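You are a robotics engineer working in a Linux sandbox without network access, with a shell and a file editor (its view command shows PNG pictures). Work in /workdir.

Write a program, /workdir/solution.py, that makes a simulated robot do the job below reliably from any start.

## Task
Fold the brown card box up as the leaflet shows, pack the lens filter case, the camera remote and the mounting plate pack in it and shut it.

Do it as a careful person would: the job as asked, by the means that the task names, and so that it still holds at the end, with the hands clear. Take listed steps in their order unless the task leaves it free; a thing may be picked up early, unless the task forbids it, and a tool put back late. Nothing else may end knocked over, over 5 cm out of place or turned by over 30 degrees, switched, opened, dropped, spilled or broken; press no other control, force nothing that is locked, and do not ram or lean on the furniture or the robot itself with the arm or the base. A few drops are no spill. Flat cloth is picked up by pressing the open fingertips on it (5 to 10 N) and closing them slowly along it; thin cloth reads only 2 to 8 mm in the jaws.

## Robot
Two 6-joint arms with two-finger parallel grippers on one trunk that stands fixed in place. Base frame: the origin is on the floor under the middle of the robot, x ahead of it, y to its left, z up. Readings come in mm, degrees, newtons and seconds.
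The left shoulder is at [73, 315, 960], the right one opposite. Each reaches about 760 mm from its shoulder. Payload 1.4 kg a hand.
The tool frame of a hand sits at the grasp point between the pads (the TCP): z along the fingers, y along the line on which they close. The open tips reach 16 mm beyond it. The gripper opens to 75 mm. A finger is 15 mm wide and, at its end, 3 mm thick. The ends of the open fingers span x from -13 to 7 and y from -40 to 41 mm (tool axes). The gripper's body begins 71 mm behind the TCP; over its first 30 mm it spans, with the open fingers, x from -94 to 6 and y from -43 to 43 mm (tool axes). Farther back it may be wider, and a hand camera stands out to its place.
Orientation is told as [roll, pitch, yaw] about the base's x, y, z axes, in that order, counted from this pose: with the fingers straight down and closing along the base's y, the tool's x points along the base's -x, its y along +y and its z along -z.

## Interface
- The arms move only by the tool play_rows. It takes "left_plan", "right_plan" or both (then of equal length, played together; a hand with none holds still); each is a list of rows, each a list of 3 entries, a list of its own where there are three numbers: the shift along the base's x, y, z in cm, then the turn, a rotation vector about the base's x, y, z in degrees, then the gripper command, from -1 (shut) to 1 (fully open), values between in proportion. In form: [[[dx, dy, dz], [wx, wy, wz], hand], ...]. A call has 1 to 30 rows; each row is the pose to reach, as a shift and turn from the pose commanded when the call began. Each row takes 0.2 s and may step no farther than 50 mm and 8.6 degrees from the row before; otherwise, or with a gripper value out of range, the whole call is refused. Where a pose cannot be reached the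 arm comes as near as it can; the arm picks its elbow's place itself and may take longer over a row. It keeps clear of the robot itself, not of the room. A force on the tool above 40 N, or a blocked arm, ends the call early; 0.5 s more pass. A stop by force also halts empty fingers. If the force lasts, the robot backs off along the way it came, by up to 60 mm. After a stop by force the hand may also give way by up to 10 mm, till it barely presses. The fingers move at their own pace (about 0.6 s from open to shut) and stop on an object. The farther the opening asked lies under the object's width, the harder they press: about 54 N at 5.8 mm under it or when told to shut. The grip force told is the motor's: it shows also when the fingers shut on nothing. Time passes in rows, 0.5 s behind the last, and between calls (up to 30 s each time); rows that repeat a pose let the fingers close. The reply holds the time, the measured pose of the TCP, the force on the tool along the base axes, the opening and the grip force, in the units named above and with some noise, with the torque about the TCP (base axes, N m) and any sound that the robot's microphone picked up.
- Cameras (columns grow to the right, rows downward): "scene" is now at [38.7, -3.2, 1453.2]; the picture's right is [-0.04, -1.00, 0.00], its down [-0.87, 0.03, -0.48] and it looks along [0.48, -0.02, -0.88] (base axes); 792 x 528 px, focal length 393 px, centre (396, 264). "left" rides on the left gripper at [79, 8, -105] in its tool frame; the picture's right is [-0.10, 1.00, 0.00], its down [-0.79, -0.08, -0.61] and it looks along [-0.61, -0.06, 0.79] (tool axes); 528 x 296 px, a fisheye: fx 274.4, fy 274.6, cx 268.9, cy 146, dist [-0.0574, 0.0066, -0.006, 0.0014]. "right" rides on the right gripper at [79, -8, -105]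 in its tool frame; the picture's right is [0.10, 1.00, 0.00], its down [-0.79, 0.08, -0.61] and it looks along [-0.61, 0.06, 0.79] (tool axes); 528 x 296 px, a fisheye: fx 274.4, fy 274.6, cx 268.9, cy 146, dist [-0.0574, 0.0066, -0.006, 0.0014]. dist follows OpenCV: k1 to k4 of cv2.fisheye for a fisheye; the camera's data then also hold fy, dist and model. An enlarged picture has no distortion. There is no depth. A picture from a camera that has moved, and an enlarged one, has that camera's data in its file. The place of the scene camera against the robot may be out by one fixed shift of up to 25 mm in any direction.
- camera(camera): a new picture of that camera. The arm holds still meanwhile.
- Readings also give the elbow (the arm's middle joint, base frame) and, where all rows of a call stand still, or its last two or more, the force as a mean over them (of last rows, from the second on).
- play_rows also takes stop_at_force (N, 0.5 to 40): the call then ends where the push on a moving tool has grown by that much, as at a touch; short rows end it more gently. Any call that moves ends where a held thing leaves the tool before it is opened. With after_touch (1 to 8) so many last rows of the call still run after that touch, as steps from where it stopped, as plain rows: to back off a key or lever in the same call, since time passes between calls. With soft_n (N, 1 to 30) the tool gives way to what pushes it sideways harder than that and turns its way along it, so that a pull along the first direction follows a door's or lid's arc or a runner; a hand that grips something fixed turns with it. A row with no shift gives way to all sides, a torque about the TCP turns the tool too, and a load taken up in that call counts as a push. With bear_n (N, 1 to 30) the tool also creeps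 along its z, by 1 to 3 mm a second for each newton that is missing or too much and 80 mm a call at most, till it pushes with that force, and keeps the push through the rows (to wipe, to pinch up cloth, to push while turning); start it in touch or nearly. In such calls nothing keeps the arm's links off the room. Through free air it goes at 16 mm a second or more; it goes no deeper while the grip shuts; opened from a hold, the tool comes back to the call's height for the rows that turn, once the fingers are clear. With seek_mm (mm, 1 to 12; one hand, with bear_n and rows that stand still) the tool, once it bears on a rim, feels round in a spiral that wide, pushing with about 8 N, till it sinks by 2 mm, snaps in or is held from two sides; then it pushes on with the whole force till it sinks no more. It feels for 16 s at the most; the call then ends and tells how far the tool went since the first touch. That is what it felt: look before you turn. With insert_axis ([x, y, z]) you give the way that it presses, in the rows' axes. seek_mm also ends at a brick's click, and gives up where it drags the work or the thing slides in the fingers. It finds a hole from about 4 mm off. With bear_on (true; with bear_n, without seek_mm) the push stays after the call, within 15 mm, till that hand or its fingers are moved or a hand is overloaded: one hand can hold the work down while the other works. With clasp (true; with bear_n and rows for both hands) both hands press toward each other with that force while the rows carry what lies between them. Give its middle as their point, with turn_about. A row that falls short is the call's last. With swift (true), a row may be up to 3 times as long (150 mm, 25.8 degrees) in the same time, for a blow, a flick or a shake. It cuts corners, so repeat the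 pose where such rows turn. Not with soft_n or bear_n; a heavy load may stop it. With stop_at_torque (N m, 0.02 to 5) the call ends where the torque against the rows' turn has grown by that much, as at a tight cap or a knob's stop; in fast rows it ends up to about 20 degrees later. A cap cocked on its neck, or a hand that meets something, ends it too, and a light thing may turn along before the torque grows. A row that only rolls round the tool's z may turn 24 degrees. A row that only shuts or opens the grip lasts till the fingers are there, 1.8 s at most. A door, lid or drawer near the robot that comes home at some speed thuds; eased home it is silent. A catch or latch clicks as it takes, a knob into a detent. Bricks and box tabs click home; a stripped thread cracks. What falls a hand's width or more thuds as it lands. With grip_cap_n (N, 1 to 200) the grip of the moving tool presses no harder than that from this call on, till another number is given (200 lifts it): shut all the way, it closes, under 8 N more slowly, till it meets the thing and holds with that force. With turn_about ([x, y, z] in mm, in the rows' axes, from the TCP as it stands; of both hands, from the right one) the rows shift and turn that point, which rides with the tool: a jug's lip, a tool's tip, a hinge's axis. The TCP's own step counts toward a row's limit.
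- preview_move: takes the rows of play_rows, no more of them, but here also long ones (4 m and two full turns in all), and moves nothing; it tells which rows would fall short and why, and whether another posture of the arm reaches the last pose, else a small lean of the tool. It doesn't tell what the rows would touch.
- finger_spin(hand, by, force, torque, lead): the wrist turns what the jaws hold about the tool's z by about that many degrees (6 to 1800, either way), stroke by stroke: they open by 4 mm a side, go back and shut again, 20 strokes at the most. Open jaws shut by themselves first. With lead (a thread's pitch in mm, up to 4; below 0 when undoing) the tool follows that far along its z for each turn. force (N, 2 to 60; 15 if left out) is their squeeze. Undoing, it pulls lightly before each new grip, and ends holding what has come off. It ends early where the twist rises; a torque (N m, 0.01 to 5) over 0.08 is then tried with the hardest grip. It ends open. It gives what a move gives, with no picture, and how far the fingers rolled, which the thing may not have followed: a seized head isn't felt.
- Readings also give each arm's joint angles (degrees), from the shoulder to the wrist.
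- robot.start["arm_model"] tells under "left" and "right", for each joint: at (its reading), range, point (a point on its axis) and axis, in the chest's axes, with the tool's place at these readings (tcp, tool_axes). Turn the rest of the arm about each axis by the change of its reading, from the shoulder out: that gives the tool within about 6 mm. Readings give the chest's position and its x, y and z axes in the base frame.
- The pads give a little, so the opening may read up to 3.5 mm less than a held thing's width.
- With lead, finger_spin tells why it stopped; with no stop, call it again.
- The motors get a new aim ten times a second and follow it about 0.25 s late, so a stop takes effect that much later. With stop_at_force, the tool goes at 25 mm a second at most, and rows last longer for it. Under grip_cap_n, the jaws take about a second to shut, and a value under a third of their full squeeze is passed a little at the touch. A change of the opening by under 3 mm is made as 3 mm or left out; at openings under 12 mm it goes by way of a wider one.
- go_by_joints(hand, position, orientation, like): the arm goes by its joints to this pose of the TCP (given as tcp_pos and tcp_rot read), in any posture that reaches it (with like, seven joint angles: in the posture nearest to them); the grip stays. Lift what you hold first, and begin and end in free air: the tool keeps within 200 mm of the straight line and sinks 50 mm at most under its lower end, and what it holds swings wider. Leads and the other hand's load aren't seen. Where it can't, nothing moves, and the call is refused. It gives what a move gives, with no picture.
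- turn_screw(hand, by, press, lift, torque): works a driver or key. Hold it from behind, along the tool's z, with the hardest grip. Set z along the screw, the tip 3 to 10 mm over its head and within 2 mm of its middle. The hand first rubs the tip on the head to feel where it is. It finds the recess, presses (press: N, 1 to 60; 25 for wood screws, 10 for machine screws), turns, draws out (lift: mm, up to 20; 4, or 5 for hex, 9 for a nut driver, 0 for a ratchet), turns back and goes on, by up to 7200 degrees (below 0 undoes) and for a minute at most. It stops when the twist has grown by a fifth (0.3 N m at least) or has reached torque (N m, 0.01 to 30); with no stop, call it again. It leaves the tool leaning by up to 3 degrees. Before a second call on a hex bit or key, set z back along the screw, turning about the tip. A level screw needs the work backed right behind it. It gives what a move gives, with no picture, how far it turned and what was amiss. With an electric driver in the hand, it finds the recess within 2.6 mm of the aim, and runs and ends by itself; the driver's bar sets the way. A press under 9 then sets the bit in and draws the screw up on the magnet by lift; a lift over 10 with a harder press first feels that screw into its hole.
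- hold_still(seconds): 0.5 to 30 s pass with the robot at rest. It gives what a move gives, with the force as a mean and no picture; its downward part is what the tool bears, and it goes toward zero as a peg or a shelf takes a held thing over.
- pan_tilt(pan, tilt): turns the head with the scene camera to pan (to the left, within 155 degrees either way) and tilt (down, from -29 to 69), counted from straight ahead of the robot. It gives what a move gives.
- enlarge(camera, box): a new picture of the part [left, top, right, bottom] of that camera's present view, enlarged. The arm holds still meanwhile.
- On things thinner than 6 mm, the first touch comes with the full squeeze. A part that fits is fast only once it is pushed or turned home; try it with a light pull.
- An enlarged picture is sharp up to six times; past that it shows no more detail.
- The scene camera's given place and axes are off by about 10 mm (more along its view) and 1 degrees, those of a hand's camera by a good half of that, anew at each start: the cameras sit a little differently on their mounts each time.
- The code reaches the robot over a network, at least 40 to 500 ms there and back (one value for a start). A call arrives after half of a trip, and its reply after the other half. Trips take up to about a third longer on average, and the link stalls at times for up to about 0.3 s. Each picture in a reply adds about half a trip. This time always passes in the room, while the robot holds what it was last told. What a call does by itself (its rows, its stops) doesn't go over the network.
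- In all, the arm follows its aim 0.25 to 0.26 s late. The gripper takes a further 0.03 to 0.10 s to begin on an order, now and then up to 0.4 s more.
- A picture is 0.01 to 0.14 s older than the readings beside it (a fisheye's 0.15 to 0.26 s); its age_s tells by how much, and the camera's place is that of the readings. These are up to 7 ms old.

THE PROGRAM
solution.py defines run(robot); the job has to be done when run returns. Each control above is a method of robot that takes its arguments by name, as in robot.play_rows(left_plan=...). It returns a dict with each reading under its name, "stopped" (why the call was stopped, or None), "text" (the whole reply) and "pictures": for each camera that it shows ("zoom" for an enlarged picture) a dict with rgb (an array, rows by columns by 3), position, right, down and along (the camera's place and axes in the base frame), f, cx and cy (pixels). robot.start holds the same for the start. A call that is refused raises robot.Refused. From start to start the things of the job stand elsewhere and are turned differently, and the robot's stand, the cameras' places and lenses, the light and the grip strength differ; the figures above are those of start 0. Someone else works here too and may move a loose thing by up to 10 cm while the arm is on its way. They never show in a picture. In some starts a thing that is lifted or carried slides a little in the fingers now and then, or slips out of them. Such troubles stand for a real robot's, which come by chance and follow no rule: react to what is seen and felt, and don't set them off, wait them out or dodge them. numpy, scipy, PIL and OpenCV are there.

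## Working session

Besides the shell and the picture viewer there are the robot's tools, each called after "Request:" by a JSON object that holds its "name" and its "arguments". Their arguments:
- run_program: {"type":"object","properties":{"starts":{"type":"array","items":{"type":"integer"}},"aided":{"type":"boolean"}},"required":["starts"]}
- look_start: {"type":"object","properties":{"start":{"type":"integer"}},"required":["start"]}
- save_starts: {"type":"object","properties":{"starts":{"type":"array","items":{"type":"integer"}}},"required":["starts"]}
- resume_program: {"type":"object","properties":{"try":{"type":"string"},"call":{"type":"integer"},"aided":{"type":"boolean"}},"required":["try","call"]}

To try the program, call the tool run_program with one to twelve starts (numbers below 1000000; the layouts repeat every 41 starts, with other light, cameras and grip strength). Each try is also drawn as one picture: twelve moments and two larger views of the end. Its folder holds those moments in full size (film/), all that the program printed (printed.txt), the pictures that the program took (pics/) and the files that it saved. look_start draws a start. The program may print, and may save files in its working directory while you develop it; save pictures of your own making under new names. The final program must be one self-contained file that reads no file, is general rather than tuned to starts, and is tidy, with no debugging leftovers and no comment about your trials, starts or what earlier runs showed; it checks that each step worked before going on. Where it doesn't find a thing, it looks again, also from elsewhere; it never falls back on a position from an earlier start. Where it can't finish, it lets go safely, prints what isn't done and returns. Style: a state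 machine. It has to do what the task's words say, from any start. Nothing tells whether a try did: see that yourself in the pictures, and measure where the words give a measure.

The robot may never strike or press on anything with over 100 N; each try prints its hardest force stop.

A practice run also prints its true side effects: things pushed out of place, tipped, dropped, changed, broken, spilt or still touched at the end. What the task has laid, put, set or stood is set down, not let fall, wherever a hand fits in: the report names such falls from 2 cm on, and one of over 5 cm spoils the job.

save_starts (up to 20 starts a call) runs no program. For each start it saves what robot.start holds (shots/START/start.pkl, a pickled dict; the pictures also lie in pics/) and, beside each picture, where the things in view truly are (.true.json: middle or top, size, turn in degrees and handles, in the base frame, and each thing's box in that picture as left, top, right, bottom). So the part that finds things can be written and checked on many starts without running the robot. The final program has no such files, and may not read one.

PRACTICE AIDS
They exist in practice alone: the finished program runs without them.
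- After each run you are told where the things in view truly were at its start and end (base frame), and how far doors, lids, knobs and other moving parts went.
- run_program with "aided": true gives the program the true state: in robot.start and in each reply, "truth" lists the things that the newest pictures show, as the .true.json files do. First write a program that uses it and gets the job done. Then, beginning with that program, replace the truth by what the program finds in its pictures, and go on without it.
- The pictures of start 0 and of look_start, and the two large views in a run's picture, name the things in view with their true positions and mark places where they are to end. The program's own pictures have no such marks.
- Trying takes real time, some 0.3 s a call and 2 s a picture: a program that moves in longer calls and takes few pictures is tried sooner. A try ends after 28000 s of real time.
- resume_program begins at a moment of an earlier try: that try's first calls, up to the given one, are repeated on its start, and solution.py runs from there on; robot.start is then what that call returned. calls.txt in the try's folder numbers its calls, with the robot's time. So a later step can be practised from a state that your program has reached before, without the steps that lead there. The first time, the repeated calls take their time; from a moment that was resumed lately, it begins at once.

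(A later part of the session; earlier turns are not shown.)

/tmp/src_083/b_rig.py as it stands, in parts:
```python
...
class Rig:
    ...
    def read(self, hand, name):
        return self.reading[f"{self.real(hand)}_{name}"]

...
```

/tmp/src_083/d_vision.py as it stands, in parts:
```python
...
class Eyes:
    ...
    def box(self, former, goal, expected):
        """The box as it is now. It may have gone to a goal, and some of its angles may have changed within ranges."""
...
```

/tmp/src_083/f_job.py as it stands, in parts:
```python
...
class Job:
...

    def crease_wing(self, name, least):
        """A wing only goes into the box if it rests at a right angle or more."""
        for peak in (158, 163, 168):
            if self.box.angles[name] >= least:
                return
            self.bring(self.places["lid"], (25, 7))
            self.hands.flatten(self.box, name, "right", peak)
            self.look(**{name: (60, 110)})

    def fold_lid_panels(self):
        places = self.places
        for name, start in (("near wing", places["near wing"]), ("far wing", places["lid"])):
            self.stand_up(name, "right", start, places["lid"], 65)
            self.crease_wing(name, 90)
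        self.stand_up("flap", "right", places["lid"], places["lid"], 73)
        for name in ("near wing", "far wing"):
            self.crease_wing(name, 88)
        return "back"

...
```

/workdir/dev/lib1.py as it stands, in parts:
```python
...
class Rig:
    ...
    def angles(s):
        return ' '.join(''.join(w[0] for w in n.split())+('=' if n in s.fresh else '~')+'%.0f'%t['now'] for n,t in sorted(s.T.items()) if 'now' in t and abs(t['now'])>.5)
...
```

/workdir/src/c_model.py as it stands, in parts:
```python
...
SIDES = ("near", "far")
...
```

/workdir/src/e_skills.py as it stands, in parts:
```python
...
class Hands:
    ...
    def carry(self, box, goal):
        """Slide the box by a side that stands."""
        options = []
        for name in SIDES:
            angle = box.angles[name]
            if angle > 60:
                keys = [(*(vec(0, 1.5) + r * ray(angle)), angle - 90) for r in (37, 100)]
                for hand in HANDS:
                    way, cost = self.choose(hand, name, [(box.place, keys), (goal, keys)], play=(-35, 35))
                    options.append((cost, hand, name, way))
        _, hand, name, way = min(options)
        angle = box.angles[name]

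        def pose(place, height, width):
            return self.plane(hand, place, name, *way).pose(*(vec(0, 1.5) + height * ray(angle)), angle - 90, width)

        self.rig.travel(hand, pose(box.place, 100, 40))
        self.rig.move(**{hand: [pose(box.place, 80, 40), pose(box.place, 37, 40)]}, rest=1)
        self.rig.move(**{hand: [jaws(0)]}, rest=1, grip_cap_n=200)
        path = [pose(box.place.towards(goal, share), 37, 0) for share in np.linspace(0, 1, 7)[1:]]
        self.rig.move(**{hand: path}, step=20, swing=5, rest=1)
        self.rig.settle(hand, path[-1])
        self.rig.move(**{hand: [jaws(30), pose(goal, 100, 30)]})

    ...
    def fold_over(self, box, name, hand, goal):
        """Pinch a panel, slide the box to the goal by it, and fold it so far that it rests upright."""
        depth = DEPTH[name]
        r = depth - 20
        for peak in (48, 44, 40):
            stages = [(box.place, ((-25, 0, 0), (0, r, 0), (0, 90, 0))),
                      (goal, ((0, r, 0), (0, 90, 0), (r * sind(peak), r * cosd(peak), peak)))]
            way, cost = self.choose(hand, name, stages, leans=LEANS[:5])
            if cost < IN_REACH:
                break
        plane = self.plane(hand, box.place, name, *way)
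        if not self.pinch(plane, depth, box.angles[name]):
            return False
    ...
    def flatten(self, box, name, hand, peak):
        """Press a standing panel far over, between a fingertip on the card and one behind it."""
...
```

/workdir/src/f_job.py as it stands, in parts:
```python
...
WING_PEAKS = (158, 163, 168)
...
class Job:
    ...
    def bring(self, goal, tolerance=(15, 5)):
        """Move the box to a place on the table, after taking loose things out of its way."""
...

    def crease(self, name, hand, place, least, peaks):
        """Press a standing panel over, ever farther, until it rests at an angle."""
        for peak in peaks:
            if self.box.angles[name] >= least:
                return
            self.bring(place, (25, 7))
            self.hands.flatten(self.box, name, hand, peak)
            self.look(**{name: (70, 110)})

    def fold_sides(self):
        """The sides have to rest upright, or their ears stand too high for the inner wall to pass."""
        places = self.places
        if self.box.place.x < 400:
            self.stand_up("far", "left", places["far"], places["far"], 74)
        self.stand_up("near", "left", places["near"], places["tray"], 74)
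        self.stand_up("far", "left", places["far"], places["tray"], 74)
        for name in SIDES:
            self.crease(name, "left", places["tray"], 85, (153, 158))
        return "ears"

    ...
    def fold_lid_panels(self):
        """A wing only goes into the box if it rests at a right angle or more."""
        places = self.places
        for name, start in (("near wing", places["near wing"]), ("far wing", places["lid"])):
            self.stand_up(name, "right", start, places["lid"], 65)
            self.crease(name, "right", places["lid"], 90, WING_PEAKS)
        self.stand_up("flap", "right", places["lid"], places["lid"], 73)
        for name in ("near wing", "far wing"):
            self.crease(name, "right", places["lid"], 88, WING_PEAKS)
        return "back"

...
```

```bash
cd /workdir; cat src/b_rig.py src/c_model.py
```

```text
# ---------------------------------------------------------------------------------------------
# Robot interface
# ---------------------------------------------------------------------------------------------

class Stuck(Exception):
    """The job cannot go on."""


class Pose:
    """A command for one hand. Parts that are None stay as they were."""

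    def __init__(self, position=None, axes=None, width=None):
        self.position, self.axes, self.width = position, axes, width

    def after(self, former):
        return Pose(former.position if self.position is None else self.position,
                    former.axes if self.axes is None else self.axes,
                    former.width if self.width is None else self.width)

    def raised(self, height, width=None):
        return Pose(self.position + UP * height, self.axes, self.width if width is None else width)


def jaws(width):
    return Pose(width=width)


def aim(hand, tip, axes, width=None, force=None, at=None):
    """The command that puts the middle of the fingertips at a point, pushing with a force."""
    position = tip - axes @ TIP
    if force is not None and np.any(force):
        position, axes = loaded(hand, position, axes, force, tip if at is None else at)
    return Pose(position, axes, width)


PARKED = {"left": Pose(vec(250, 480, 1000), FINGERS_DOWN, 75),
          "right": Pose(vec(250, -480, 1000), FINGERS_DOWN, 75)}


class Arm:
    """How the true angles of an arm's joints differ from those that its motors tell."""

    def __init__(self, hand, offsets=0.0, gains=1.0):
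        self.hand, self.offsets, self.gains = hand, offsets, gains

    def true(self, pose):
        joints = inverse_kinematics(self.hand, pose.position, pose.axes)[0]
        position, axes = moved(self.hand, pose.position, pose.axes, joints, self.gains * joints + self.offsets)
        return Pose(position, axes, pose.width)

    def told(self, pose):
        return Arm(self.hand, -self.offsets / self.gains, 1 / self.gains).true(pose)


class Rig:
    """Moves the arms to true, absolute poses.

    When the blank lies the other way round, the rig is mirrored: left and right change places in
    all that is commanded and read, and the rest of the program sees the same job as ever.
    """

    def __init__(self, robot):
        self.robot = robot
        self.reading = robot.start
        self.sign = 1
        self.sounds = ""
        self.arms = {hand: Arm(hand) for hand in HANDS}
        self.sent = {hand: self.told(hand, self.width(hand)) for hand in HANDS}

    def mirror(self):
        self.sign = -self.sign
        flip = np.diag([1.0, -1.0, 1.0])
        self.sent = {other: Pose(flip @ pose.position, flip @ pose.axes @ flip, pose.width)
                     for other, pose in zip(HANDS[::-1], map(self.sent.get, HANDS))}

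    def real(self, hand):
        return hand if self.sign > 0 else HANDS[hand == "left"]

    def polar(self, v):
        return np.asarray(v, float) * (1, self.sign, 1)

    def axial(self, v):
        return np.asarray(v, float) * (self.sign, 1, self.sign)

    def read(self, hand, name):
        return self.reading[f"{self.real(hand)}_{name}"]

    def told(self, hand, width=None):
        angles = self.axial(self.read(hand, "tcp_rot"))
        axes = Rotation.from_euler("xyz", angles, degrees=True).as_matrix() @ FINGERS_DOWN
        return Pose(self.polar(self.read(hand, "tcp_pos")), axes, width)

    def measured(self, hand, width=None):
        return self.arms[hand].true(self.told(hand, width))

    def command(self, hand):
        return self.arms[hand].true(self.sent[hand])

    def position(self, hand):
        return self.measured(hand).position

    def axes(self, hand):
        return self.measured(hand).axes

    def tip(self, hand):
        return self.position(hand) + self.axes(hand) @ TIP

    def force(self, hand):
        return self.polar(self.read(hand, "ft_force"))

    def torque(self, hand):
        return self.axial(self.read(hand, "ft_torque"))

    def width(self, hand):
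        return self.read(hand, "opening")

    def squeeze(self, hand):
        return self.read(hand, "grasp_force")

    def call(self, control, **arguments):
        reply = getattr(self.robot, control)(**arguments)
        if "left_tcp_pos" in reply:
            self.reading = reply
        self.sounds += " ".join(re.findall(r"heard: (.*)", reply["text"]))
        return reply

    def wait(self, seconds):
        self.call("hold_still", seconds=seconds)

    def travel(self, hand, pose):
        """Go through free air by the joints, or along a straight line if the robot finds no way."""
        goal = self.arms[hand].told(Pose(pose.position, pose.axes, self.sent[hand].width))
        angles = Rotation.from_matrix(goal.axes @ FINGERS_DOWN).as_euler("xyz", degrees=True)
        try:
            self.call("go_by_joints", hand=self.real(hand), position=self.polar(goal.position).tolist(),
                      orientation=self.axial(angles).tolist())
            self.sent[hand] = goal
        except self.robot.Refused:
            self.move(**{hand: [Pose(pose.position, pose.axes)]})

    def park(self, *hands):
        for hand in hands or HANDS:
            if length(self.position(hand) - PARKED[hand].position) > 30:
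                self.travel(hand, PARKED[hand])

    def rows(self, paths, step, swing):
        """Cut the hands' paths into rows that the robot accepts."""
        rows = [{hand: self.sent[hand] for hand in paths}]
        for index in range(max(map(len, paths.values()))):
            start, goal = rows[-1], {hand: path[min(index, len(path) - 1)] for hand, path in paths.items()}
            shifts = {hand: goal[hand].position - start[hand].position for hand in paths}
            turns = {hand: Rotation.from_matrix(goal[hand].axes @ start[hand].axes.T).as_rotvec()
                     for hand in paths}
            need = max(max(length(shifts[hand]) / step, np.degrees(length(turns[hand])) / swing)
                       for hand in paths)
            count = max(1, int(np.ceil(need - 1e-6)))
            for share in np.arange(1, count + 1) / count:
                rows.append({hand: Pose(start[hand].position + share * shifts[hand],
                                        Rotation.from_rotvec(share * turns[hand]).as_matrix() @ start[hand].axes,
                                        goal[hand].width) for hand in paths})
        return rows[1:]

    def encode(self, hand, pose):
        start = self.sent[hand]
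        twist = Rotation.from_matrix(pose.axes @ start.axes.T).as_rotvec(degrees=True)
        return [self.polar((pose.position - start.position) / 10).tolist(), self.axial(twist).tolist(),
                float(np.clip(pose.width / 37.5 - 1, -1, 1))]

    def move(self, step=30, swing=7, rest=0, **options):
        """Play paths (left=[...], right=[...]) and rest for some rows. False if an arm was stopped."""
        paths = {hand: [] for hand in HANDS if hand in options}
        for hand, path in paths.items():
            former = self.command(hand)
            for pose in options.pop(hand):
                former = pose.after(former)
                path.append(self.arms[hand].told(former))
        rows = self.rows(paths, step, swing)
        rows += rows[-1:] * rest
        while rows:
            batch, rows = rows[:30], rows[30:]
            plans = {f"{self.real(hand)}_plan": [self.encode(hand, row[hand]) for row in batch] for hand in paths}
            reply = self.call("play_rows", **plans, **options)
            stop = re.search(r"stopped in row (\d+)", reply["text"])
            if not stop and "out of reach" not in reply["text"]:
                self.sent.update(batch[-1])
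                continue
            done = min(int(stop.group(1)), len(batch)) if stop else len(batch)
            self.sent.update({hand: self.told(hand, batch[done - 1][hand].width) for hand in paths})
            if "left the tool" not in reply["text"]:
                return False
            rows = batch[done - 1:] + rows
            rows = self.rows({hand: [row[hand] for row in rows] for hand in paths}, 49, 8.5)
        return True

    def settle(self, hand, pose, times=1):
        """Take out the arm's droop at a pose in free air, and tell how far the command now leads."""
        for _ in range(times):
            error = pose.position - self.position(hand)
            if length(error) < 1.5:
                break
            command = self.command(hand)
            self.move(**{hand: [Pose(command.position + error, pose.axes @ self.axes(hand).T @ command.axes)]})
        return self.command(hand).position - pose.position

    def lift(self, hand, height, width=None):
        self.move(**{hand: [self.measured(hand, self.sent[hand].width).raised(height, width)]}, step=25)


class Plane:
    """A hand at work in the upright plane across a crease.

    u runs inward from the crease and z up from the table. Roll tips the hand's body inward. Side
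    tells at which end of the crease the hand's camera is, and lean tips the hand that way.
    """

    def __init__(self, rig, hand, origin, inward, side=1, lean=0):
        self.rig, self.hand, self.origin, self.inward = rig, hand, origin, inward
        self.side, self.lean = side, lean
        self.along = np.cross(UP, inward)
        self.bias = vec(0, 0, 0)
        self.level = 0.0

    def point(self, u, z):
        return self.origin + self.inward * u + UP * z

    def axes(self, roll):
        camera = self.along * self.side
        body = (UP * cosd(roll) + self.inward * sind(roll)) * cosd(self.lean) + camera * sind(self.lean)
        return frame(-body, camera)

    def pose(self, u, z, roll, width, finger=0, push=(0, 0), at=None):
        """The fingertips' middle, or a point that lies `finger` inward of it, at (u, z)."""
        axes = self.axes(roll + self.level)
        tip = self.point(u, z) + self.bias - finger * self.side * axes[:, 1]
        force = self.inward * push[0] + UP * push[1]
        return aim(self.hand, tip, axes, width, force, self.point(*((u, z) if at is None else at)))

    def span(self, inner, outer, push=(0, 0), at=None):
        """The two fingertips at the given points."""
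        gap = inner - outer
        return self.pose(*(inner + outer) / 2, -atand(gap[1], gap[0]), length(gap), push=push, at=at)

    def straddle(self, u, z, roll, width, push=(0, 0)):
        """The outer fingertip at (u, z)."""
        return self.span(vec(u, z) + width * vec(cosd(roll), -sind(roll)), vec(u, z), push)

    def where(self, finger=0):
        tip = self.rig.tip(self.hand) + finger * self.side * self.rig.axes(self.hand)[:, 1] - self.origin
        return vec(tip @ self.inward, tip[2])

    def roll(self):
        return np.degrees(np.arcsin(-self.side * self.rig.axes(self.hand)[2, 1]))

    def width(self):
        return self.rig.width(self.hand)

    def pressure_centre(self):
        """How far inward of the fingertips' middle the table's reaction acts."""
        return -1000 * (self.rig.torque(self.hand) @ self.along) / max(self.rig.force(self.hand)[2], 3)

    def go(self, *poses, **options):
        return self.rig.move(**{self.hand: poses}, **options)

    def arrive(self, above, ready, times=1):
        """Travel to one pose, go on to the next and take out the droop there."""
        self.rig.travel(self.hand, above)
        self.go(ready, rest=1, grip_cap_n=200)
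        self.bias = self.bias + self.rig.settle(self.hand, ready, times)

    def keys(self, keys):
        return (np.array([self.point(u, z) for u, z, _ in keys]),
                np.array([self.axes(roll) for _, _, roll in keys]))


# ---------------------------------------------------------------------------------------------
# The box and the things to pack
# ---------------------------------------------------------------------------------------------

HALF = 91.6
WALL = 59.0
LID = 173.0
CARD = 3.0

ITEMS = {"lens filter case": (54, 54), "camera remote": (34, 82), "mounting plate pack": (44, 66)}
ITEM_HEIGHT = 16.0


def item_corners(name, place):
    width, depth = ITEMS[name]
    return place.world(grid((-width / 2, width / 2), (-depth / 2, depth / 2), (0, ITEM_HEIGHT)))


def both_sides(points):
    """A closed outline from its half at a > 0."""
    return points + [(-a, b) for a, b in points[::-1]]


def panel_table():
    """For each panel: its parent, a point on its crease, the way inward from there, its outline."""
    panels = {
        "floor": (None, (0, 0), (0, 1), both_sides([(HALF, -HALF), (HALF, HALF)])),
        "front": ("floor", (0, HALF), (0, -1), both_sides([(HALF, HALF), (HALF, 150.6)])),
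        "top": ("front", (0, 150.6), (0, -1), both_sides([(89, 150.6), (89, 157.4)])),
        "inner": ("top", (0, 157.4), (0, -1), both_sides([(88, 157.4), (86, 214.5)])),
        "back": ("floor", (0, -HALF), (0, 1), both_sides([(HALF, -150.7), (HALF, -HALF)])),
        "lid": ("back", (0, -150.7), (0, 1), both_sides([(87.5, -323.7), (87.5, -150.7)])),
        "flap": ("lid", (0, -323.7), (0, 1), both_sides([(70.5, -374), (82.5, -323.7)])),
    }
    ear = [(94.5, 88.4), (149, 88.4), (149, 127), (137.5, 147.7), (94.5, 147.7)]
    wing = [(87, -157.4), (102, -161), (116, -174), (128, -192), (138, -212.5), (138, -296.5), (87, -316.5)]
    for name, sign in (("near", -1), ("far", 1)):
        side = [(HALF, -88.4), (150.8, -88.4), (150.8, 88.4), (HALF, 88.4)]
        panels[name] = ("floor", (sign * HALF, 0), (-sign, 0), [(sign * a, b) for a, b in side])
        panels[name + " wing"] = ("lid", (sign * 87, -255), (-sign, 0), [(sign * a, b) for a, b in wing])
        for end, way in ((" front ear", 1), (" back ear", -1)):
            panels[name + end] = (name, (sign * 120, way * 88.4), (0, -way), [(sign * a, way * b) for a, b in ear])
    return panels


PANELS = panel_table()
PARENTS = [list(PANELS).index(parent) for parent, *_ in PANELS.values() if parent]
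CREASE_POINTS = np.array([(*point, 0) for _, point, _, _ in PANELS.values()], float)
CREASE_AXES = np.array([turn(2, atand(inward[1], inward[0])) for _, _, inward, _ in PANELS.values()])
SOLIDS = np.array([[(a, b, z) for a, b in (outline * 2)[:7] for z in (-CARD / 2, CARD / 2)]
                   for *_, outline in PANELS.values()])
SIDES = ("near", "far")
EARS = ("near front ear", "far front ear", "far back ear", "near back ear")
DEPTH = {"near": WALL, "far": WALL, "inner": 57, "near wing": 51, "far wing": 51, "flap": 50}
PLAY = {"near": (-55, 55), "far": (-55, 55), "inner": (16, 20),
        "near wing": (-25, 25), "far wing": (-25, 25), "flap": (25, 45)}


class Box:
    """Where the box is and how far each panel is folded."""

    def __init__(self, place, angles=None):
        self.place = place
        self.angles = dict.fromkeys(PANELS, 0.0) | (angles or {})

    def changed(self, place=None, **angles):
        return Box(place or self.place, self.angles | angles)

    def transforms(self):
        """For each panel, the turn and shift that take it from the flat blank into the robot's frame."""
        folds = CREASE_AXES @ turn(1, vec(*map(self.angles.get, PANELS))) @ np.swapaxes(CREASE_AXES, 1, 2)
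        turns, shifts = [self.place.axes], [self.place.point(0, 0, CARD / 2)]
        for parent, fold, pivot in zip(PARENTS, folds[1:], CREASE_POINTS[1:]):
            turns.append(turns[parent] @ fold)
            shifts.append(shifts[parent] + (turns[parent] - turns[-1]) @ pivot)
        return np.array(turns), np.array(shifts)

    def solids(self):
        """The panels' corners in the robot's frame."""
        turns, shifts = self.transforms()
        return SOLIDS @ np.swapaxes(turns, 1, 2) + shifts[:, None]

    def standing(self):
        """The parts of the panels that rise above the things and may hide them."""
        solids = self.solids()
        return np.maximum(solids[solids[..., 2].max(axis=1) > TABLE + 30], (-np.inf, -np.inf, TABLE + 20))

    def corners(self):
        return self.solids().reshape(-1, 3)


def ray(angle):
    """The direction (u, z) of a panel that is folded up by this angle."""
    return vec(-cosd(angle), sind(angle))


def on_inner_wall(fold, distance):
    """A point (u, z) on the outside of the inner wall, rolled over the upright front wall."""
    top = max(5, fold - 115)
    return vec(0, CARD / 2 + WALL) + 6.8 * ray(90 + top) + distance * ray(90 + fold) + CARD / 2 * ray(fold)


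def on_lid(back, lid, distance, inside=0):
    """A point (u, z) on the lid, seen from the back wall's crease."""
    return (vec(0, CARD / 2) + WALL * ray(back) + distance * ray(back + lid)
            + inside * ray(back + lid + 90))
```

```bash
cd /workdir; sed -n 270,345p src/e_skills.py; cat dev/x1.py; cat dev/check.py; cat tools/Q; cat tools/mk
```

```text
    def turn_ear(self, box, name):
        """Pinch an ear from above and twist it round its crease."""
        side_name, point, inward, _ = PANELS[name]
        sign, stand = np.sign(point[0]), box.angles[side_name]
        corner = box.place.point(sign * HALF, point[1], CARD / 2)
        straight = -box.place.vector(*inward)
        start, peak = max(20, box.angles[name]), 151

        def directions(tilt, angle):
            up = box.place.vector(sign * cosd(tilt), 0, sind(tilt))
            return up, straight * cosd(angle) + box.place.vector(-sign * sind(tilt), 0, cosd(tilt)) * sind(angle)

        def target(way, angle, height, free=False):
            side, lean, tilt = way
            up, out = directions(tilt, angle)
            axes = frame(out * sind(lean) - up * cosd(lean), out * side)
            if not free:
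                return corner + up * height + out * 40, axes
            true_up, out = directions(stand, angle if angle > 40 else angle / 3)
            return corner + true_up * 45 + up * (height - 45) + out * 40, axes

        ways = [(side, lean, tilt) for side in (1, -1) for lean in LEANS[:5] for tilt in (78, 85, 92, 99)]
        keys = ((start, 85, True), (start, 35), (peak / 2, 35), (peak, 35), (75, 85, True))
        tips, axes = (np.array([[target(way, *key)[part] for key in keys] for way in ways]) for part in (0, 1))
        margins = inverse_kinematics("left", tips - axes @ TIP, axes)[1].min(-1)
        way, _ = easiest(ways, [0.3 * (abs(lean) + abs(tilt - 85)) for _, lean, tilt in ways] - np.minimum(margins, 15))

        def pose(angle, height, width, press=0, free=False):
            return aim("left", *target(way, angle, height, free), width, -press * UP)

        self.rig.travel("left", pose(start, 85, 36, free=True))
        self.rig.move(left=[pose(start, 80, 36, free=True)], rest=1)
        self.rig.move(left=[pose(start, 37, 36, free=True)], rest=1)
        self.rig.move(left=[jaws(0), pose(start, 37, 0)], grip_cap_n=200)
        self.rig.move(left=[pose(angle, 37, 0, 2) for angle in np.linspace(start, peak, 19)[1:]], swing=8.2, rest=1)
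        self.rig.wait(5)
        rest = (peak - 14) * 0.64
        self.rig.move(left=[pose(angle, 37, 0) for angle in np.linspace(peak, rest, 8)[1:]], swing=8.2)
        self.rig.move(left=[jaws(28), pose(rest, 85, 28, free=True)])

    def lift_front(self, box):
        """Pinch the inner wall and swing the front wall up by it, so that both stay half folded."""
        plane = self.plane("left", box.place, "inner", side=-1)
        if not self.pinch(plane, DEPTH["inner"], box.angles["inner"]):
            return False
        radius = self.crease_under(plane)[1]
        hold = self.hold("right", box.place, -25, -18, 18, lean=(-8, -32), pull=3)
        plane = self.plane("left", box.place, "front", side=-1)

        def pose(angle, roll, force, width=0):
            edge = vec(0, 1.5) + WALL * ray(angle)
            return plane.pose(*(edge + radius * ray(90 + roll)), roll, width, push=force * ray(angle + 90), at=edge)

        plane.go(*[pose(angle, 25 * angle / 85, 4.5) for angle in (10, 20, 30, 40, 55, 70, 85)], step=15)
        self.rig.wait(3)
        plane.go(pose(70, 15, 2), pose(52, 0, 0), rest=1)
        plane.go(jaws(30), pose(52, 0, 0).raised(45, 30))
        self.unhold(hold)
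        return True

    def roll_front(self, box):
        """Stand the front wall up, roll the inner wall over the ears and press its tabs home."""
        hold = self.hold("right", box.place, 0, -15, 18, lean=(-5, -25), pull=3)
        plane = self.plane("left", box.place, "front", -42, side=-1)
        self.rig.travel("left", plane.straddle(-110, 100, -30, 72))
        plane.go(plane.straddle(-110, 100, -30, 72), plane.straddle(-115, 45, -68, 72),
                 plane.straddle(-100, 32, -68, 72), rest=1, grip_cap_n=200)
        plane.bias = self.rig.settle("left", plane.straddle(-100, 32, -68, 72))
        poses = [plane.straddle(u, 32, -68, 72, (force, 0)) for u, force in ((-50, 2), (-20, 2.5), (-2.5, 4))]
        poses += [plane.span(on_inner_wall(fold, 46), vec(-3, 34), (3, min(-2, -5 * sind(fold))))
                  for fold in (50, 65, 80, 90, 100)]
        plane.go(*poses, step=22, swing=6, rest=1)
        plane.go(*[plane.span(vec(*inner), vec(-5, z), (0, -force), inner)
                   for inner, z, force in (((45, 48), 34, 8), ((43, 38), 28, 12), ((40, 28), 22, 12))], step=12, rest=2)
        plane.go(*[plane.span(vec(u, z), vec(-2, z), (0, -force)) for u, z, force in
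def experiment(job):
    rig=job.rig; B=job.box
    SC.append(rig.call('camera',camera='scene')['pictures']['scene'])
    go=Plane.go
    def g(self,*poses,**k):
        r=go(self,*poses,**k)
        snap(rig,B.place.point(0,0,20),420); w=self.width(); T=true_box(rig,B); a=T.angles
        log(NCALL[0],sys._getframe(1).f_lineno,'out',self.where(-w/2),'in',self.where(w/2),'w',w,'cmd',poses[-1].width,'sq',rig.squeeze('left'),'F',vec(rig.force('left')@self.inward,rig.force('left')[2]),show(T),TRUTH['box']['tilt'])
        return r
    Plane.go=g
    job.hands.flatten(B,'near','left',155)
    job.hands.flatten(B,'far','left',155)


AIDED=lambda:'box' in TRUTH
def keep(tag,**info):
    DATA.append(dict(tag=tag,n=NCALL[0],sign=RIG[0].sign,truth=dict(TRUTH),fresh=set(FRESH),**info)); pickle.dump(DATA,open('data.pkl','wb'))
def pk(b): return (b.place.x,b.place.y,b.place.yaw,dict(b.angles))
def after(cls,name):
    def deco(fn):
        f=getattr(cls,name)
        def g(self,*a,**k):
            r=f(self,*a,**k); fn(self,r,*a,**k); return r
        setattr(cls,name,g)
    return deco
OFF=[None]; LASTQ=[0]; LASTV=[None]
def mine(P):
    T,M=OFF[0]; p=M.world(T.local(P.origin)); return Place(p[0],p[1],P.yaw+M.yaw-T.yaw)
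@after(Eyes,'enlarged')
def _(s,v,*a): LASTV[0]=NCALL[0]
@after(BoxFit,'quality')
def _(s,q,b):
    LASTQ[0]=q
    if q<=.5: log('  lowq %.2f'%q,show(b))
@after(Eyes,'survey')
def _(s,b):
    log('survey',NCALL[0],show(b),'edge',s.table_edge,'sign',s.rig.sign,'colours',np.round(s.colours,2).tolist())
    for h,c in s.cameras.items(): log('  ',h,int(np.any(c.weights,axis=(1,2)).sum()),len(c.views),c.errors)
    if AIDED(): OFF[0]=(true_box(s.rig).place,b.place); log('   true',show(true_box(s.rig)))
    keep('survey',box=pk(b),head=(s.head.position,s.head.axes,s.head.focal,s.head.centre),colours=s.colours,background=s.background.astype(np.float16),edge=s.table_edge,errors={h:c.errors for h,c in s.cameras.items()},told={h:[(p.position,p.axes) for p in c.poses] for h,c in s.cameras.items()})
    cv2.imwrite('room.png',np.uint8(np.clip(s.room*3,0,255))[::-1,::-1])
@after(Eyes,'box')
def _(s,b,former,goal,expected):
    err=''
    if AIDED():
        GOT.clear(); T=true_box(s.rig,b); T.place=mine(T.place); e=T.place.local(b.place.origin)[:2]; ey=wrap(b.place.yaw-T.place.yaw)
        err=' '.join('%s:%.0f'%(k,T.angles[n]) for n,k in SHORT.items() if abs(b.angles[n]-T.angles[n])>(2.4 if 'wing' in n else 3.4) and n not in('top',) and not(n=='inner' and b.angles['front']>80))
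        if length(e)>2.5 or abs(ey)>1: err+=' POS %s %.1f'%(e,ey)
        if TRUTH['box']['tilt']: err+=' tilt %s'%TRUTH['box']['tilt']
    log('   ',NCALL[0],show(b,former),*(['q%.2f'%LASTQ[0]] if LASTQ[0]<.65 else []),*(['| true',err] if err else []))
    keep('box',prior=pk(former),goal=goal and (goal.x,goal.y,goal.yaw),expected=expected,now=pk(b),true=pk(T) if AIDED() else None)
WAS={}
def cmp_item(s,n,P,tag):
    t=''
    if AIDED() and OFF[0] and n in TRUTH:
        T,z,tilt=true_items(s.rig)[n]; T=mine(T); d=length(T.origin-P.origin) if P else 0
        if P and (d>4 or abs(wrap(T.yaw-P.yaw,90))>5) or not P or z>5 or tilt: t='| true (%.0f,%.0f,%.0f) z%d tilt%d'%(T.x,T.y,T.yaw,z,tilt)
    if t or not P or n not in WAS or length(WAS[n].origin-P.origin)>5: log('   ',NCALL[0],tag,n.split()[-1],'(%.0f,%.0f,%.0f)'%(P.x,P.y,P.yaw) if P else None,t)
    if P: WAS[n]=P
@after(Eyes,'items')
def _(s,r,box):
    for n,P in r.items(): cmp_item(s,n,P,'items')
@after(Eyes,'item')
def _(s,r,n,near,box,hand=None):
    if hand or not r: cmp_item(s,n,r,'hover' if hand else 'zoom')
    if hand: keep('hover',name=n,near=(near.x,near.y,near.yaw),hand=hand,told=(s.rig.told(hand).position,s.rig.told(hand).axes))
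_run=run
def run(robot):
    note(robot.start)
    try: _run(robot)
    except Exception:
        import traceback; log(traceback.format_exc()); raise
    log('end',NCALL[0],'clock',RIG[0].reading['clock'],*([show(true_box(RIG[0]))]+['%s %s z%d t%d'%(n.split()[-1],true_box(RIG[0]).place.local(P.origin)[:2],z,t) for n,(P,z,t) in true_items(RIG[0]).items()] if AIDED() else []))
#!/usr/bin/env python3
# Q [run number] [starts] : condensed logs
import sys,glob,re
runs=sorted(glob.glob('/workdir/runs/[0-9]*_start*'))
num=sys.argv[1] if len(sys.argv)>1 and sys.argv[1]!='-' else runs[-1].split('/')[-1][:3]
for d in [r for r in runs if r.split('/')[-1].startswith(num)]:
    s=d.split('start')[-1]
    if sys.argv[2:] and s not in sys.argv[2:]: continue
    try: L=open(d+'/log.txt').read().split('\n')
    except: continue
    out=[]; seen=set()
    ab={'drag':'D','carry':'C','pry':'p','fold_over':'F','flatten':'fl','turn_ear':'','lift_front':'LF','roll_front':'RF','raise_back':'RB','shut_lid':'SH','press_lid':'PL','pick':'pk','put':'put','rake':'RAKE'}
    for l in L:
        w=l.split()
        if not w: continue
        if w[0]=='survey': out.append('S%s edge%s%s'%(w[2],w[w.index('edge')+1][:3],' MIRROR' if 'sign -1' in l else ''))
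        elif w[0] in('left','right'):
            if int(w[1])<16: out.append('%s views %s'%(w[0],w[1]))
        elif w[0]=='true': pass
        elif w[0]=='!':
            t=' '.join(w[2:])
            if 'click, click' in t: continue
            t=re.sub(r'\(the readings.*|\(1 is at the shoulder\)|the force on the tool passed its limit at|hand|and 0.0 degrees|\(row \d+:','',t); t=re.sub(r'\s+',' ',t)
            k=re.sub(r'\d+','',t)
            if k not in seen: out.append('{%s %s}'%(w[1],t.replace('go ','')[:95]))
            seen.add(k)
        elif w[0]=='end': out.append('\n  '+re.sub(r' (nf|ff|fb|nb)=\d+','',re.sub(r'\s+',' ',l)))
        elif w[0].isdigit() and len(w)>1 and w[1] in ab:
            t=ab[w[1]]
            if w[1] in('pick','put'): t+=':'+[x for x in w if x in('case','remote','pack')][0]+(w[-3] if w[1]=='put' and w[-3]=='30' else '')
            if 'False' in l: t+='@%s=FALSE'%w[0]
            if t: out.append(t)
        elif w[0].isdigit() and len(w)>1 and w[1] in('items','hover','zoom'):
            m=re.search(r'\((-?\d+),(-?\d+),.*true \((-?\d+),(-?\d+),.*z(-?\d+) tilt(\d+)',l)
            if m:
                x,y,X,Y,z,t=map(int,m.groups())
                if (x-X)**2+(y-Y)**2>64 or t>3:
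                    k=(w[2],x//5,y//5,X//5,Y//5)
                    if k not in seen: out.append('<'+' '.join(w)+'>')
                    seen.add(k)
            elif 'None' in l: out.append('<'+' '.join(w)+'>')
        elif w[0].isdigit() and len(w)>1 and w[1].startswith('('):
            a,_,t=l.partition('| true'); est=dict(x.split('=') for x in a.split() if '=' in x)
            bad=[x for x in t.split() if ':' in x and x.split(':')[0] in est and abs(int(x.split(':')[1])-int(est[x.split(':')[0]]))>5]
            m=re.search(r'POS \[\s*(\S+)\s+(\S+?)\s*\] (\S+)',t)
            if m and (abs(float(m[1]))>4 or abs(float(m[2]))>4 or abs(float(m[3]))>1.5): bad.append(m[0])
            if 'tilt' in t: bad.append(t[t.index('tilt'):])
            q=[x for x in a.split() if x.startswith('q')]
            if est or bad or q: out.append(','.join(['%s=%s'%kv for kv in est.items()]+q)+('(TRUE@%s %s)'%(w[0],' '.join(bad)) if bad else ''))
        else: out.append('\n  '+l[:160])
    print('##',s,' '.join(out))
#!/bin/bash
# mk files... : source parts + hooks + experiment
cd /workdir; cat src/[a-z]_*.py dev/hooks.py "$@" > solution.py; python3 -m py_compile solution.py
```

```bash
cd /workdir; python3 - <<'E'
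import re
p='src/f_job.py'; s=open(p).read()
s=s.replace('''        """The sides have to rest upright, or their ears stand too high for the inner wall to pass."""
''','')
s=s.replace('''        for name in SIDES:
            self.crease(name, "left", places["tray"], 85, (153, 158))
''','')
s=s.replace('''    def crease(self, name, hand, place, least, peaks):
        """Press a standing panel over, ever farther, until it rests at an angle."""
        for peak in peaks:
            if self.box.angles[name] >= least:
                return
            self.bring(place, (25, 7))
            self.hands.flatten(self.box, name, hand, peak)
''','''    def crease_wing(self, name, least):
        """Press a standing wing over, ever farther, until it rests at an angle."""
        for peak in WING_PEAKS:
            if self.box.angles[name] >= least:
                return
            self.bring(self.places["lid"], (25, 7))
            self.hands.flatten(self.box, name, "right", peak)
''')
s=s.replace('self.crease(name, "right", places["lid"], 90, WING_PEAKS)','self.crease_wing(name, 90)')
s=s.replace('self.crease(name, "right", places["lid"], 88, WING_PEAKS)','self.crease_wing(name, 88)')
open(p,'w').write(s)
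p='src/e_skills.py'; s=open(p).read()
s=s.replace("for peak in (48, 44, 40):","for peak in range(56 if name in SIDES else 48, 39, -4):")
open(p,'w').write(s)
E
grep -n "crease" src/f_job.py; tools/mk dev/check.py; cat dev/hooks.py | head -80
```

```text
219:    def crease_wing(self, name, least):
277:            self.crease_wing(name, 90)
280:            self.crease_wing(name, 88)


# ---- development hooks -----------------------------------------------------------------------
import pickle, time, sys
np.set_printoptions(precision=1,suppress=True,linewidth=220)
LOG=open('log.txt','w'); DATA=[]; TRUTH={}; FRESH=set(); GOT=set(); NCALL=[0]; RIG=[None]
def log(*a):
    print(*['%.1f'%x if isinstance(x,(float,np.floating)) else x for x in a],file=LOG,flush=True)
TN={'front wall':'front','wall top':'top','inner wall':'inner','back wall':'back','lid':'lid','lid flap':'flap'}
def note(r):
    if 'truth' in r: FRESH.clear()
    for t in r.get('truth',[]):
        n=t['name'].replace('brown card box','').strip() or 'box'; TRUTH[n]=t; FRESH.add(n)
def tname(n,sign):
    if n in TN: return TN[n]
    w=n.split(); s='near' if (w[0]=='right')==(sign>0) else 'far'
    return s+{'side':'','lid':' wing','front':' front ear','back':' back ear'}[w[1]]
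def true_box(rig,prior=None):
    t=TRUTH['box']; c=t['centre']; yaw=wrap(t['yaw']+180) if rig.sign>0 else -wrap(t['yaw'])
    a=dict(prior.angles) if prior else {}
    a.update({tname(n,rig.sign):t['now'] for n,t in TRUTH.items() if 'now' in t and (n in FRESH or not prior)})
    P=Place(c[0],c[1]*rig.sign,yaw); GOT.update(tname(n,rig.sign) for n in FRESH if 'now' in TRUTH[n]); direct={tname(n,rig.sign) for n in FRESH if 'now' in TRUTH[n]}
    for n in FRESH:
        if n.endswith('ear'):
            side=tname(n,rig.sign).split()[0]; v=np.array(TRUTH[n]['axis'])*(1,rig.sign,1)@P.axes; sg=-1 if side=='near' else 1
            ang=atand(v[2],sg*v[0]); ang=(ang+20)%180-20
            if side not in direct: a[side]=float(ang); GOT.add(side)
    return Box(P,a)
def true_items(rig):
    return {n:(Place(TRUTH[n]['centre'][0],TRUTH[n]['centre'][1]*rig.sign,TRUTH[n]['yaw']*rig.sign),TRUTH[n]['centre'][2]-748,TRUTH[n]['tilt']) for n in ITEMS if n in TRUTH}
SHORT={'near':'n','far':'f','near front ear':'nf','far front ear':'ff','far back ear':'fb','near back ear':'nb','front':'c1','top':'c2','inner':'c3','near wing':'nw','far wing':'fw','flap':'fl','back':'c4','lid':'c5'}
def show(b,former=None):
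    return '(%.0f,%.0f,%.0f) '%(b.place.x,b.place.y,b.place.yaw)+' '.join('%s=%.0f'%(s,b.angles[n]) for n,s in SHORT.items() if abs(b.angles[n]-(former.angles[n] if former else 0))>1.4)
_call=Rig.call
def call(self,control,**k):
    RIG[0]=self
    try: r=_call(self,control,**k)
    except self.robot.Refused as e:
        log('  !',NCALL[0],'REFUSED',sys._getframe(2).f_code.co_name,control,str(e)[:60]); raise
    NCALL[0]+=1; note(r)
    for l in r['text'].split('\n'):
        if not l.startswith(('clock','left_','right_','chest','head pan','taken','stops so far')) and 'joints allow' not in l and 'times; it has' not in l and l.strip():
            log('  !',NCALL[0],sys._getframe(2).f_code.co_name,sys._getframe(3).f_code.co_name,l.replace('; the commanded pose is now the measured one','').replace('approached as far as the arm can: ','')[:150])
    return r
Rig.call=call
def traced(cls,name,detail=False):
    f=getattr(cls,name)
    def g(self,*a,**k):
        n=NCALL[0]; r=f(self,*a,**k)
        log(n,name,*[x if isinstance(x,(str,int,float)) else '(%.0f,%.0f,%.0f)'%(x.x,x.y,x.yaw) for x in a if isinstance(x,(str,int,float,Place))],*(['->',r] if isinstance(r,(bool,np.bool_)) else []),*WAY); WAY.clear(); return r
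    setattr(cls,name,g)
WAY=[]
_choose=Hands.choose
def choose(self,*a,**k):
    r=_choose(self,*a,**k); WAY[:]=['[%.0f %d %d c%.0f]'%(*r[0],r[1])]; return r
Hands.choose=choose
for n in('drag','carry','pry','fold_over','flatten','turn_ear','lift_front','roll_front','raise_back','shut_lid','press_lid','pick','put','rake'):
    if hasattr(Hands,n): traced(Hands,n)
```

Request:
{"name": "run_program", "arguments": {"starts": [39,6,1,2,7,9,12,15,16,17,19,20], "aided": true}}

```text
start 39: the program ran to its end; ended at 1082 s after 780 calls; force stops 3, the hardest at 44 N; side effects: none; picture: runs/094_start39/film.png
truly, at the start (base frame, mm): brown card box middle [366.0, 176.0, 741.0], turned 169.0 degrees; lens filter case middle [281.0, 405.0, 748.0], turned -87.0 degrees; brown card box inside top [366.0, 174.0, 743.0], turned 169.0 degrees; camera remote middle [272.0, 501.0, 748.0], turned -38.0 degrees; mounting plate pack middle [384.0, -281.0, 748.0], turned 13.0 degrees; brown card box right back ear middle [224.0, 84.0, 741.0], turned to 0.0 degrees (shut 90.0, open 0.0); brown card box back wall middle [342.0, 57.0, 741.0], turned to -0.0 degrees (shut 90.0, open 0.0); brown card box right lid wing middle [211.0, -39.0, 741.0], turned to 0.0 degrees (shut 90.0, open 0.0); brown card box lid middle [320.0, -57.0, 741.0], turned to 0.0 degrees (shut 90.0, open 0.0); brown card box right side middle [247.0, 199.0, 741.0], turned to -0.0 degrees (shut 90.0, open 0.0); brown card box right front ear middle [270.0, 315.0, 741.0], turned to -0.0 degrees (shut 90.0, open 0.0); brown card box left back ear middle [462.0, 37.0, 741.0], turned to 0.0 degrees (shut 90.0, open 0.0); brown card box left lid wing middle [427.0, -82.0, 741.0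], turned to 0.0 degrees (shut 90.0, open 0.0); brown card box lid flap middle [298.0, -166.0, 741.0], turned to 0.0 degrees (shut 90.0, open 0.0); brown card box inner wall middle [403.0, 359.0, 741.0], turned to -0.0 degrees (shut 90.0, open 0.0); brown card box wall top middle [396.0, 327.0, 741.0], turned to -0.0 degrees (shut 90.0, open 0.0)
truly, at the end (base frame, mm): brown card box middle [448.0, 105.0, 741.0], turned 174.0 degrees; lens filter case middle [482.0, 81.0, 751.0], turned -98.0 degrees; brown card box inside top [448.0, 103.0, 743.0], turned 174.0 degrees; camera remote middle [422.0, 142.0, 751.0], turned -96.0 degrees; brown card box right front ear middle [395.0, 199.0, 771.0], turned to 89.6 degrees (shut 90.0, open 0.0); brown card box wall top middle [457.0, 193.0, 801.0], turned to 84.4 degrees (shut 90.0, open 0.0); brown card box front wall middle [457.0, 196.0, 771.0], turned to 89.5 degrees (shut 90.0, open 0.0); brown card box lid flap middle [456.0, 185.0, 777.0], turned to 88.2 degrees (shut 90.0, open 0.0); brown card box inner wall middle [457.0, 189.0, 772.0], turned to 94.9 degrees (shut 90.0, open 0.0); brown card box right side middle [357.0, 114.0, 771.0], turned to 89.5 degrees (shut 90.0, open 0.0); brown card box right lid wing middle [362.0, 111.0, 778.0], turned to 92.9 degrees (shut 90.0, open 0.0); brown card box lid middle [447.0, 98.0, 801.0], turned to 91.5 degrees (shut 90.0, open 0.0)
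truly, parts that move: brown card box right back ear turns from 90 (shut) to 0 (open) degrees: 0 at the start, -10 to 148.8 on the way, 89.5 at the end; brown card box back wall turns from 90 (shut) to 0 (open) degrees: -0 at the start, -0.8 to 90.4 on the way, 87.8 at the end; brown card box right lid wing turns from 90 (shut) to 0 (open) degrees: 0 at the start, 0 to 157.4 on the way, 92.9 at the end; brown card box lid turns from 90 (shut) to 0 (open) degrees: 0 at the start, -1.3 to 91.8 on the way, 91.5 at the end; brown card box right side turns from 90 (shut) to 0 (open) degrees: -0 at the start, -0 to 140.9 on the way, 89.5 at the end; brown card box right front ear turns from 90 (shut) to 0 (open) degrees: -0 at the start, -9.8 to 150.4 on the way, 89.6 at the end; brown card box left back ear turns from 90 (shut) to 0 (open) degrees: 0 at the start, -22.1 to 149.7 on the way, 89.5 at the end; brown card box left lid wing turns from 90 (shut) to 0 (open) degrees: 0 at the start, 0 to 153.3 on the way, 90.7 at the end
The box is folded, packed and shut.

start 6: the program ran to its end; ended at 1250 s after 781 calls; force stops 1, the hardest at 40 N; side effects: none; picture: runs/094_start6/film.png
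truly, at the start (base frame, mm): brown card box middle [336.0, 125.0, 741.0], turned 177.0 degrees; lens filter case middle [558.0, 462.0, 748.0], turned -160.0 degrees; brown card box inside top [336.0, 124.0, 743.0], turned 177.0 degrees; camera remote middle [575.0, 281.0, 748.0], turned -9.0 degrees; mounting plate pack middle [239.0, -440.0, 748.0], turned 27.0 degrees; brown card box back wall middle [330.0, 4.0, 741.0], turned to -0.0 degrees (shut 90.0, open 0.0); brown card box lid middle [324.0, -112.0, 741.0], turned to 0.0 degrees (shut 90.0, open 0.0); brown card box right lid wing middle [213.0, -110.0, 741.0], turned to 0.0 degrees (shut 90.0, open 0.0); brown card box right back ear middle [209.0, 14.0, 741.0], turned to 0.0 degrees (shut 90.0, open 0.0); brown card box wall top middle [344.0, 279.0, 741.0], turned to -0.0 degrees (shut 90.0, open 0.0); brown card box inner wall middle [345.0, 312.0, 741.0], turned to -0.0 degrees (shut 90.0, open 0.0); brown card box front wall middle [342.0, 246.0, 741.0], turned to -0.0 degrees (shut 90.0, open 0.0); brown card box right front ear middle [221.0, 249.0, 741.0], turned to -0.0 degrees (shut 90.0, open 0.0); brown card box left lid wing middle [433.0, -121.0, 741.0], turned to 0.0 degrees (shut 90.0, open 0.0); brown card box lid flap middle [318.0, -223.0, 741.0], turned to 0.0 degrees (shut 90.0, open 0.0); brown card box left back ear middle [451.0, 2.0, 741.0], turned to 0.0 degrees (shut 90.0, open 0.0)
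truly, at the end (base frame, mm): brown card box middle [424.0, 139.0, 741.0], turned -179.0 degrees; camera remote middle [400.0, 172.0, 751.0], turned -89.0 degrees; brown card box wall top middle [423.0, 227.0, 801.0], turned to 84.3 degrees (shut 90.0, open 0.0); brown card box front wall middle [423.0, 231.0, 771.0], turned to 89.6 degrees (shut 90.0, open 0.0); brown card box inner wall middle [423.0, 223.0, 772.0], turned to 95.0 degrees (shut 90.0, open 0.0); brown card box lid flap middle [423.0, 219.0, 777.0], turned to 88.1 degrees (shut 90.0, open 0.0); brown card box left front ear middle [485.0, 228.0, 771.0], turned to 89.6 degrees (shut 90.0, open 0.0); brown card box right side middle [332.0, 138.0, 771.0], turned to 89.5 degrees (shut 90.0, open 0.0); brown card box right lid wing middle [338.0, 135.0, 778.0], turned to 93.2 degrees (shut 90.0, open 0.0); brown card box lid middle [424.0, 132.0, 801.0], turned to 91.7 degrees (shut 90.0, open 0.0)
truly, parts that move: brown card box back wall turns from 90 (shut) to 0 (open) degrees: -0 at the start, -1.4 to 90.4 on the way, 87.9 at the end; brown card box lid turns from 90 (shut) to 0 (open) degrees: 0 at the start, -1.2 to 91.9 on the way, 91.7 at the end; brown card box right lid wing turns from 90 (shut) to 0 (open) degrees: 0 at the start, 0 to 157.7 on the way, 93.2 at the end; brown card box right back ear turns from 90 (shut) to 0 (open) degrees: 0 at the start, -6.8 to 152.7 on the way, 89.5 at the end; brown card box wall top turns from 90 (shut) to 0 (open) degrees: -0 at the start, -0.1 to 88.5 on the way, 84.3 at the end; brown card box inner wall turns from 90 (shut) to 0 (open) degrees: -0 at the start, -0.1 to 121.1 on the way, 95 at the end; brown card box front wall turns from 90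 (shut) to 0 (open) degrees: -0 at the start, -0.2 to 90.5 on the way, 89.6 at the end; brown card box right front ear turns from 90 (shut) to 0 (open) degrees: -0 at the start, -3.3 to 150.2 on the way, 89.6 at the end
The box is folded, packed and shut.

start 1: the program ran to its end; ended at 956 s after 679 calls; force stops 0; side effects: none; picture: runs/094_start1/film.png
truly, at the start (base frame, mm): brown card box middle [521.0, 148.0, 741.0], turned -166.0 degrees; lens filter case middle [393.0, 519.0, 748.0], turned 114.0 degrees; brown card box inside top [521.0, 146.0, 743.0], turned -166.0 degrees; camera remote middle [553.0, 443.0, 748.0], turned -114.0 degrees; mounting plate pack middle [418.0, -245.0, 748.0], turned 61.0 degrees; brown card box right back ear middle [432.0, 4.0, 741.0], turned to 0.0 degrees (shut 90.0, open 0.0); brown card box right side middle [403.0, 118.0, 741.0], turned to -0.0 degrees (shut 90.0, open 0.0); brown card box right lid wing middle [472.0, -113.0, 741.0], turned to 0.0 degrees (shut 90.0, open 0.0); brown card box right front ear middle [375.0, 233.0, 741.0], turned to -0.0 degrees (shut 90.0, open 0.0); brown card box back wall middle [550.0, 30.0, 741.0], turned to -0.0 degrees (shut 90.0, open 0.0); brown card box lid middle [578.0, -83.0, 741.0], turned to 0.0 degrees (shut 90.0, open 0.0); brown card box inner wall middle [476.0, 329.0, 741.0], turned to -0.0 degrees (shut 90.0, open 0.0); brown card box front wall middle [492.0, 265.0, 741.0], turned to -0.0 degrees (shut 90.0, open 0.0); brown card box wall top middle [484.0, 297.0, 741.0], turned to -0.0 degrees (shut 90.0, open 0.0); brown card box lid flap middle [605.0, -191.0, 741.0], turned to 0.0 degrees (shut 90.0, open 0.0)
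truly, at the end (base frame, mm): brown card box middle [429.0, 120.0, 741.0], turned 177.0 degrees; camera remote middle [406.0, 154.0, 751.0], turned -92.0 degrees; brown card box wall top middle [434.0, 209.0, 801.0], turned to 84.8 degrees (shut 90.0, open 0.0); brown card box front wall middle [434.0, 212.0, 771.0], turned to 89.5 degrees (shut 90.0, open 0.0); brown card box inner wall middle [433.0, 205.0, 772.0], turned to 94.5 degrees (shut 90.0, open 0.0); brown card box lid flap middle [433.0, 200.0, 777.0], turned to 88.1 degrees (shut 90.0, open 0.0); brown card box right side middle [338.0, 124.0, 771.0], turned to 89.5 degrees (shut 90.0, open 0.0); brown card box right lid wing middle [343.0, 121.0, 778.0], turned to 92.0 degrees (shut 90.0, open 0.0); brown card box lid middle [429.0, 113.0, 801.0], turned to 91.6 degrees (shut 90.0, open 0.0)
truly, parts that move: brown card box right back ear turns from 90 (shut) to 0 (open) degrees: 0 at the start, -6.9 to 148.4 on the way, 89.5 at the end; brown card box right side turns from 90 (shut) to 0 (open) degrees: -0 at the start, -0 to 139.4 on the way, 89.5 at the end; brown card box right lid wing turns from 90 (shut) to 0 (open) degrees: 0 at the start, 0 to 155.8 on the way, 92 at the end; brown card box right front ear turns from 90 (shut) to 0 (open) degrees: -0 at the start, -6.4 to 150.2 on the way, 89.6 at the end; brown card box back wall turns from 90 (shut) to 0 (open) degrees: -0 at the start, -0.7 to 90.4 on the way, 87.8 at the end; brown card box lid turns from 90 (shut) to 0 (open) degrees: 0 at the start, -1.2 to 91.9 on the way, 91.6 at the end; brown card box inner wall turns from 90 (shut) to 0 (open) degrees: -0 at the start, -0.4 to 121.3 on the way, 94.5 at the end; brown card box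 front wall turns from 90 (shut) to 0 (open) degrees: -0 at the start, -0.2 to 91 on the way, 89.5 at the end
The box is folded, packed and shut.

start 2: the program ran to its end; ended at 1142 s after 634 calls; force stops 0; side effects: none; picture: runs/094_start2/film.png
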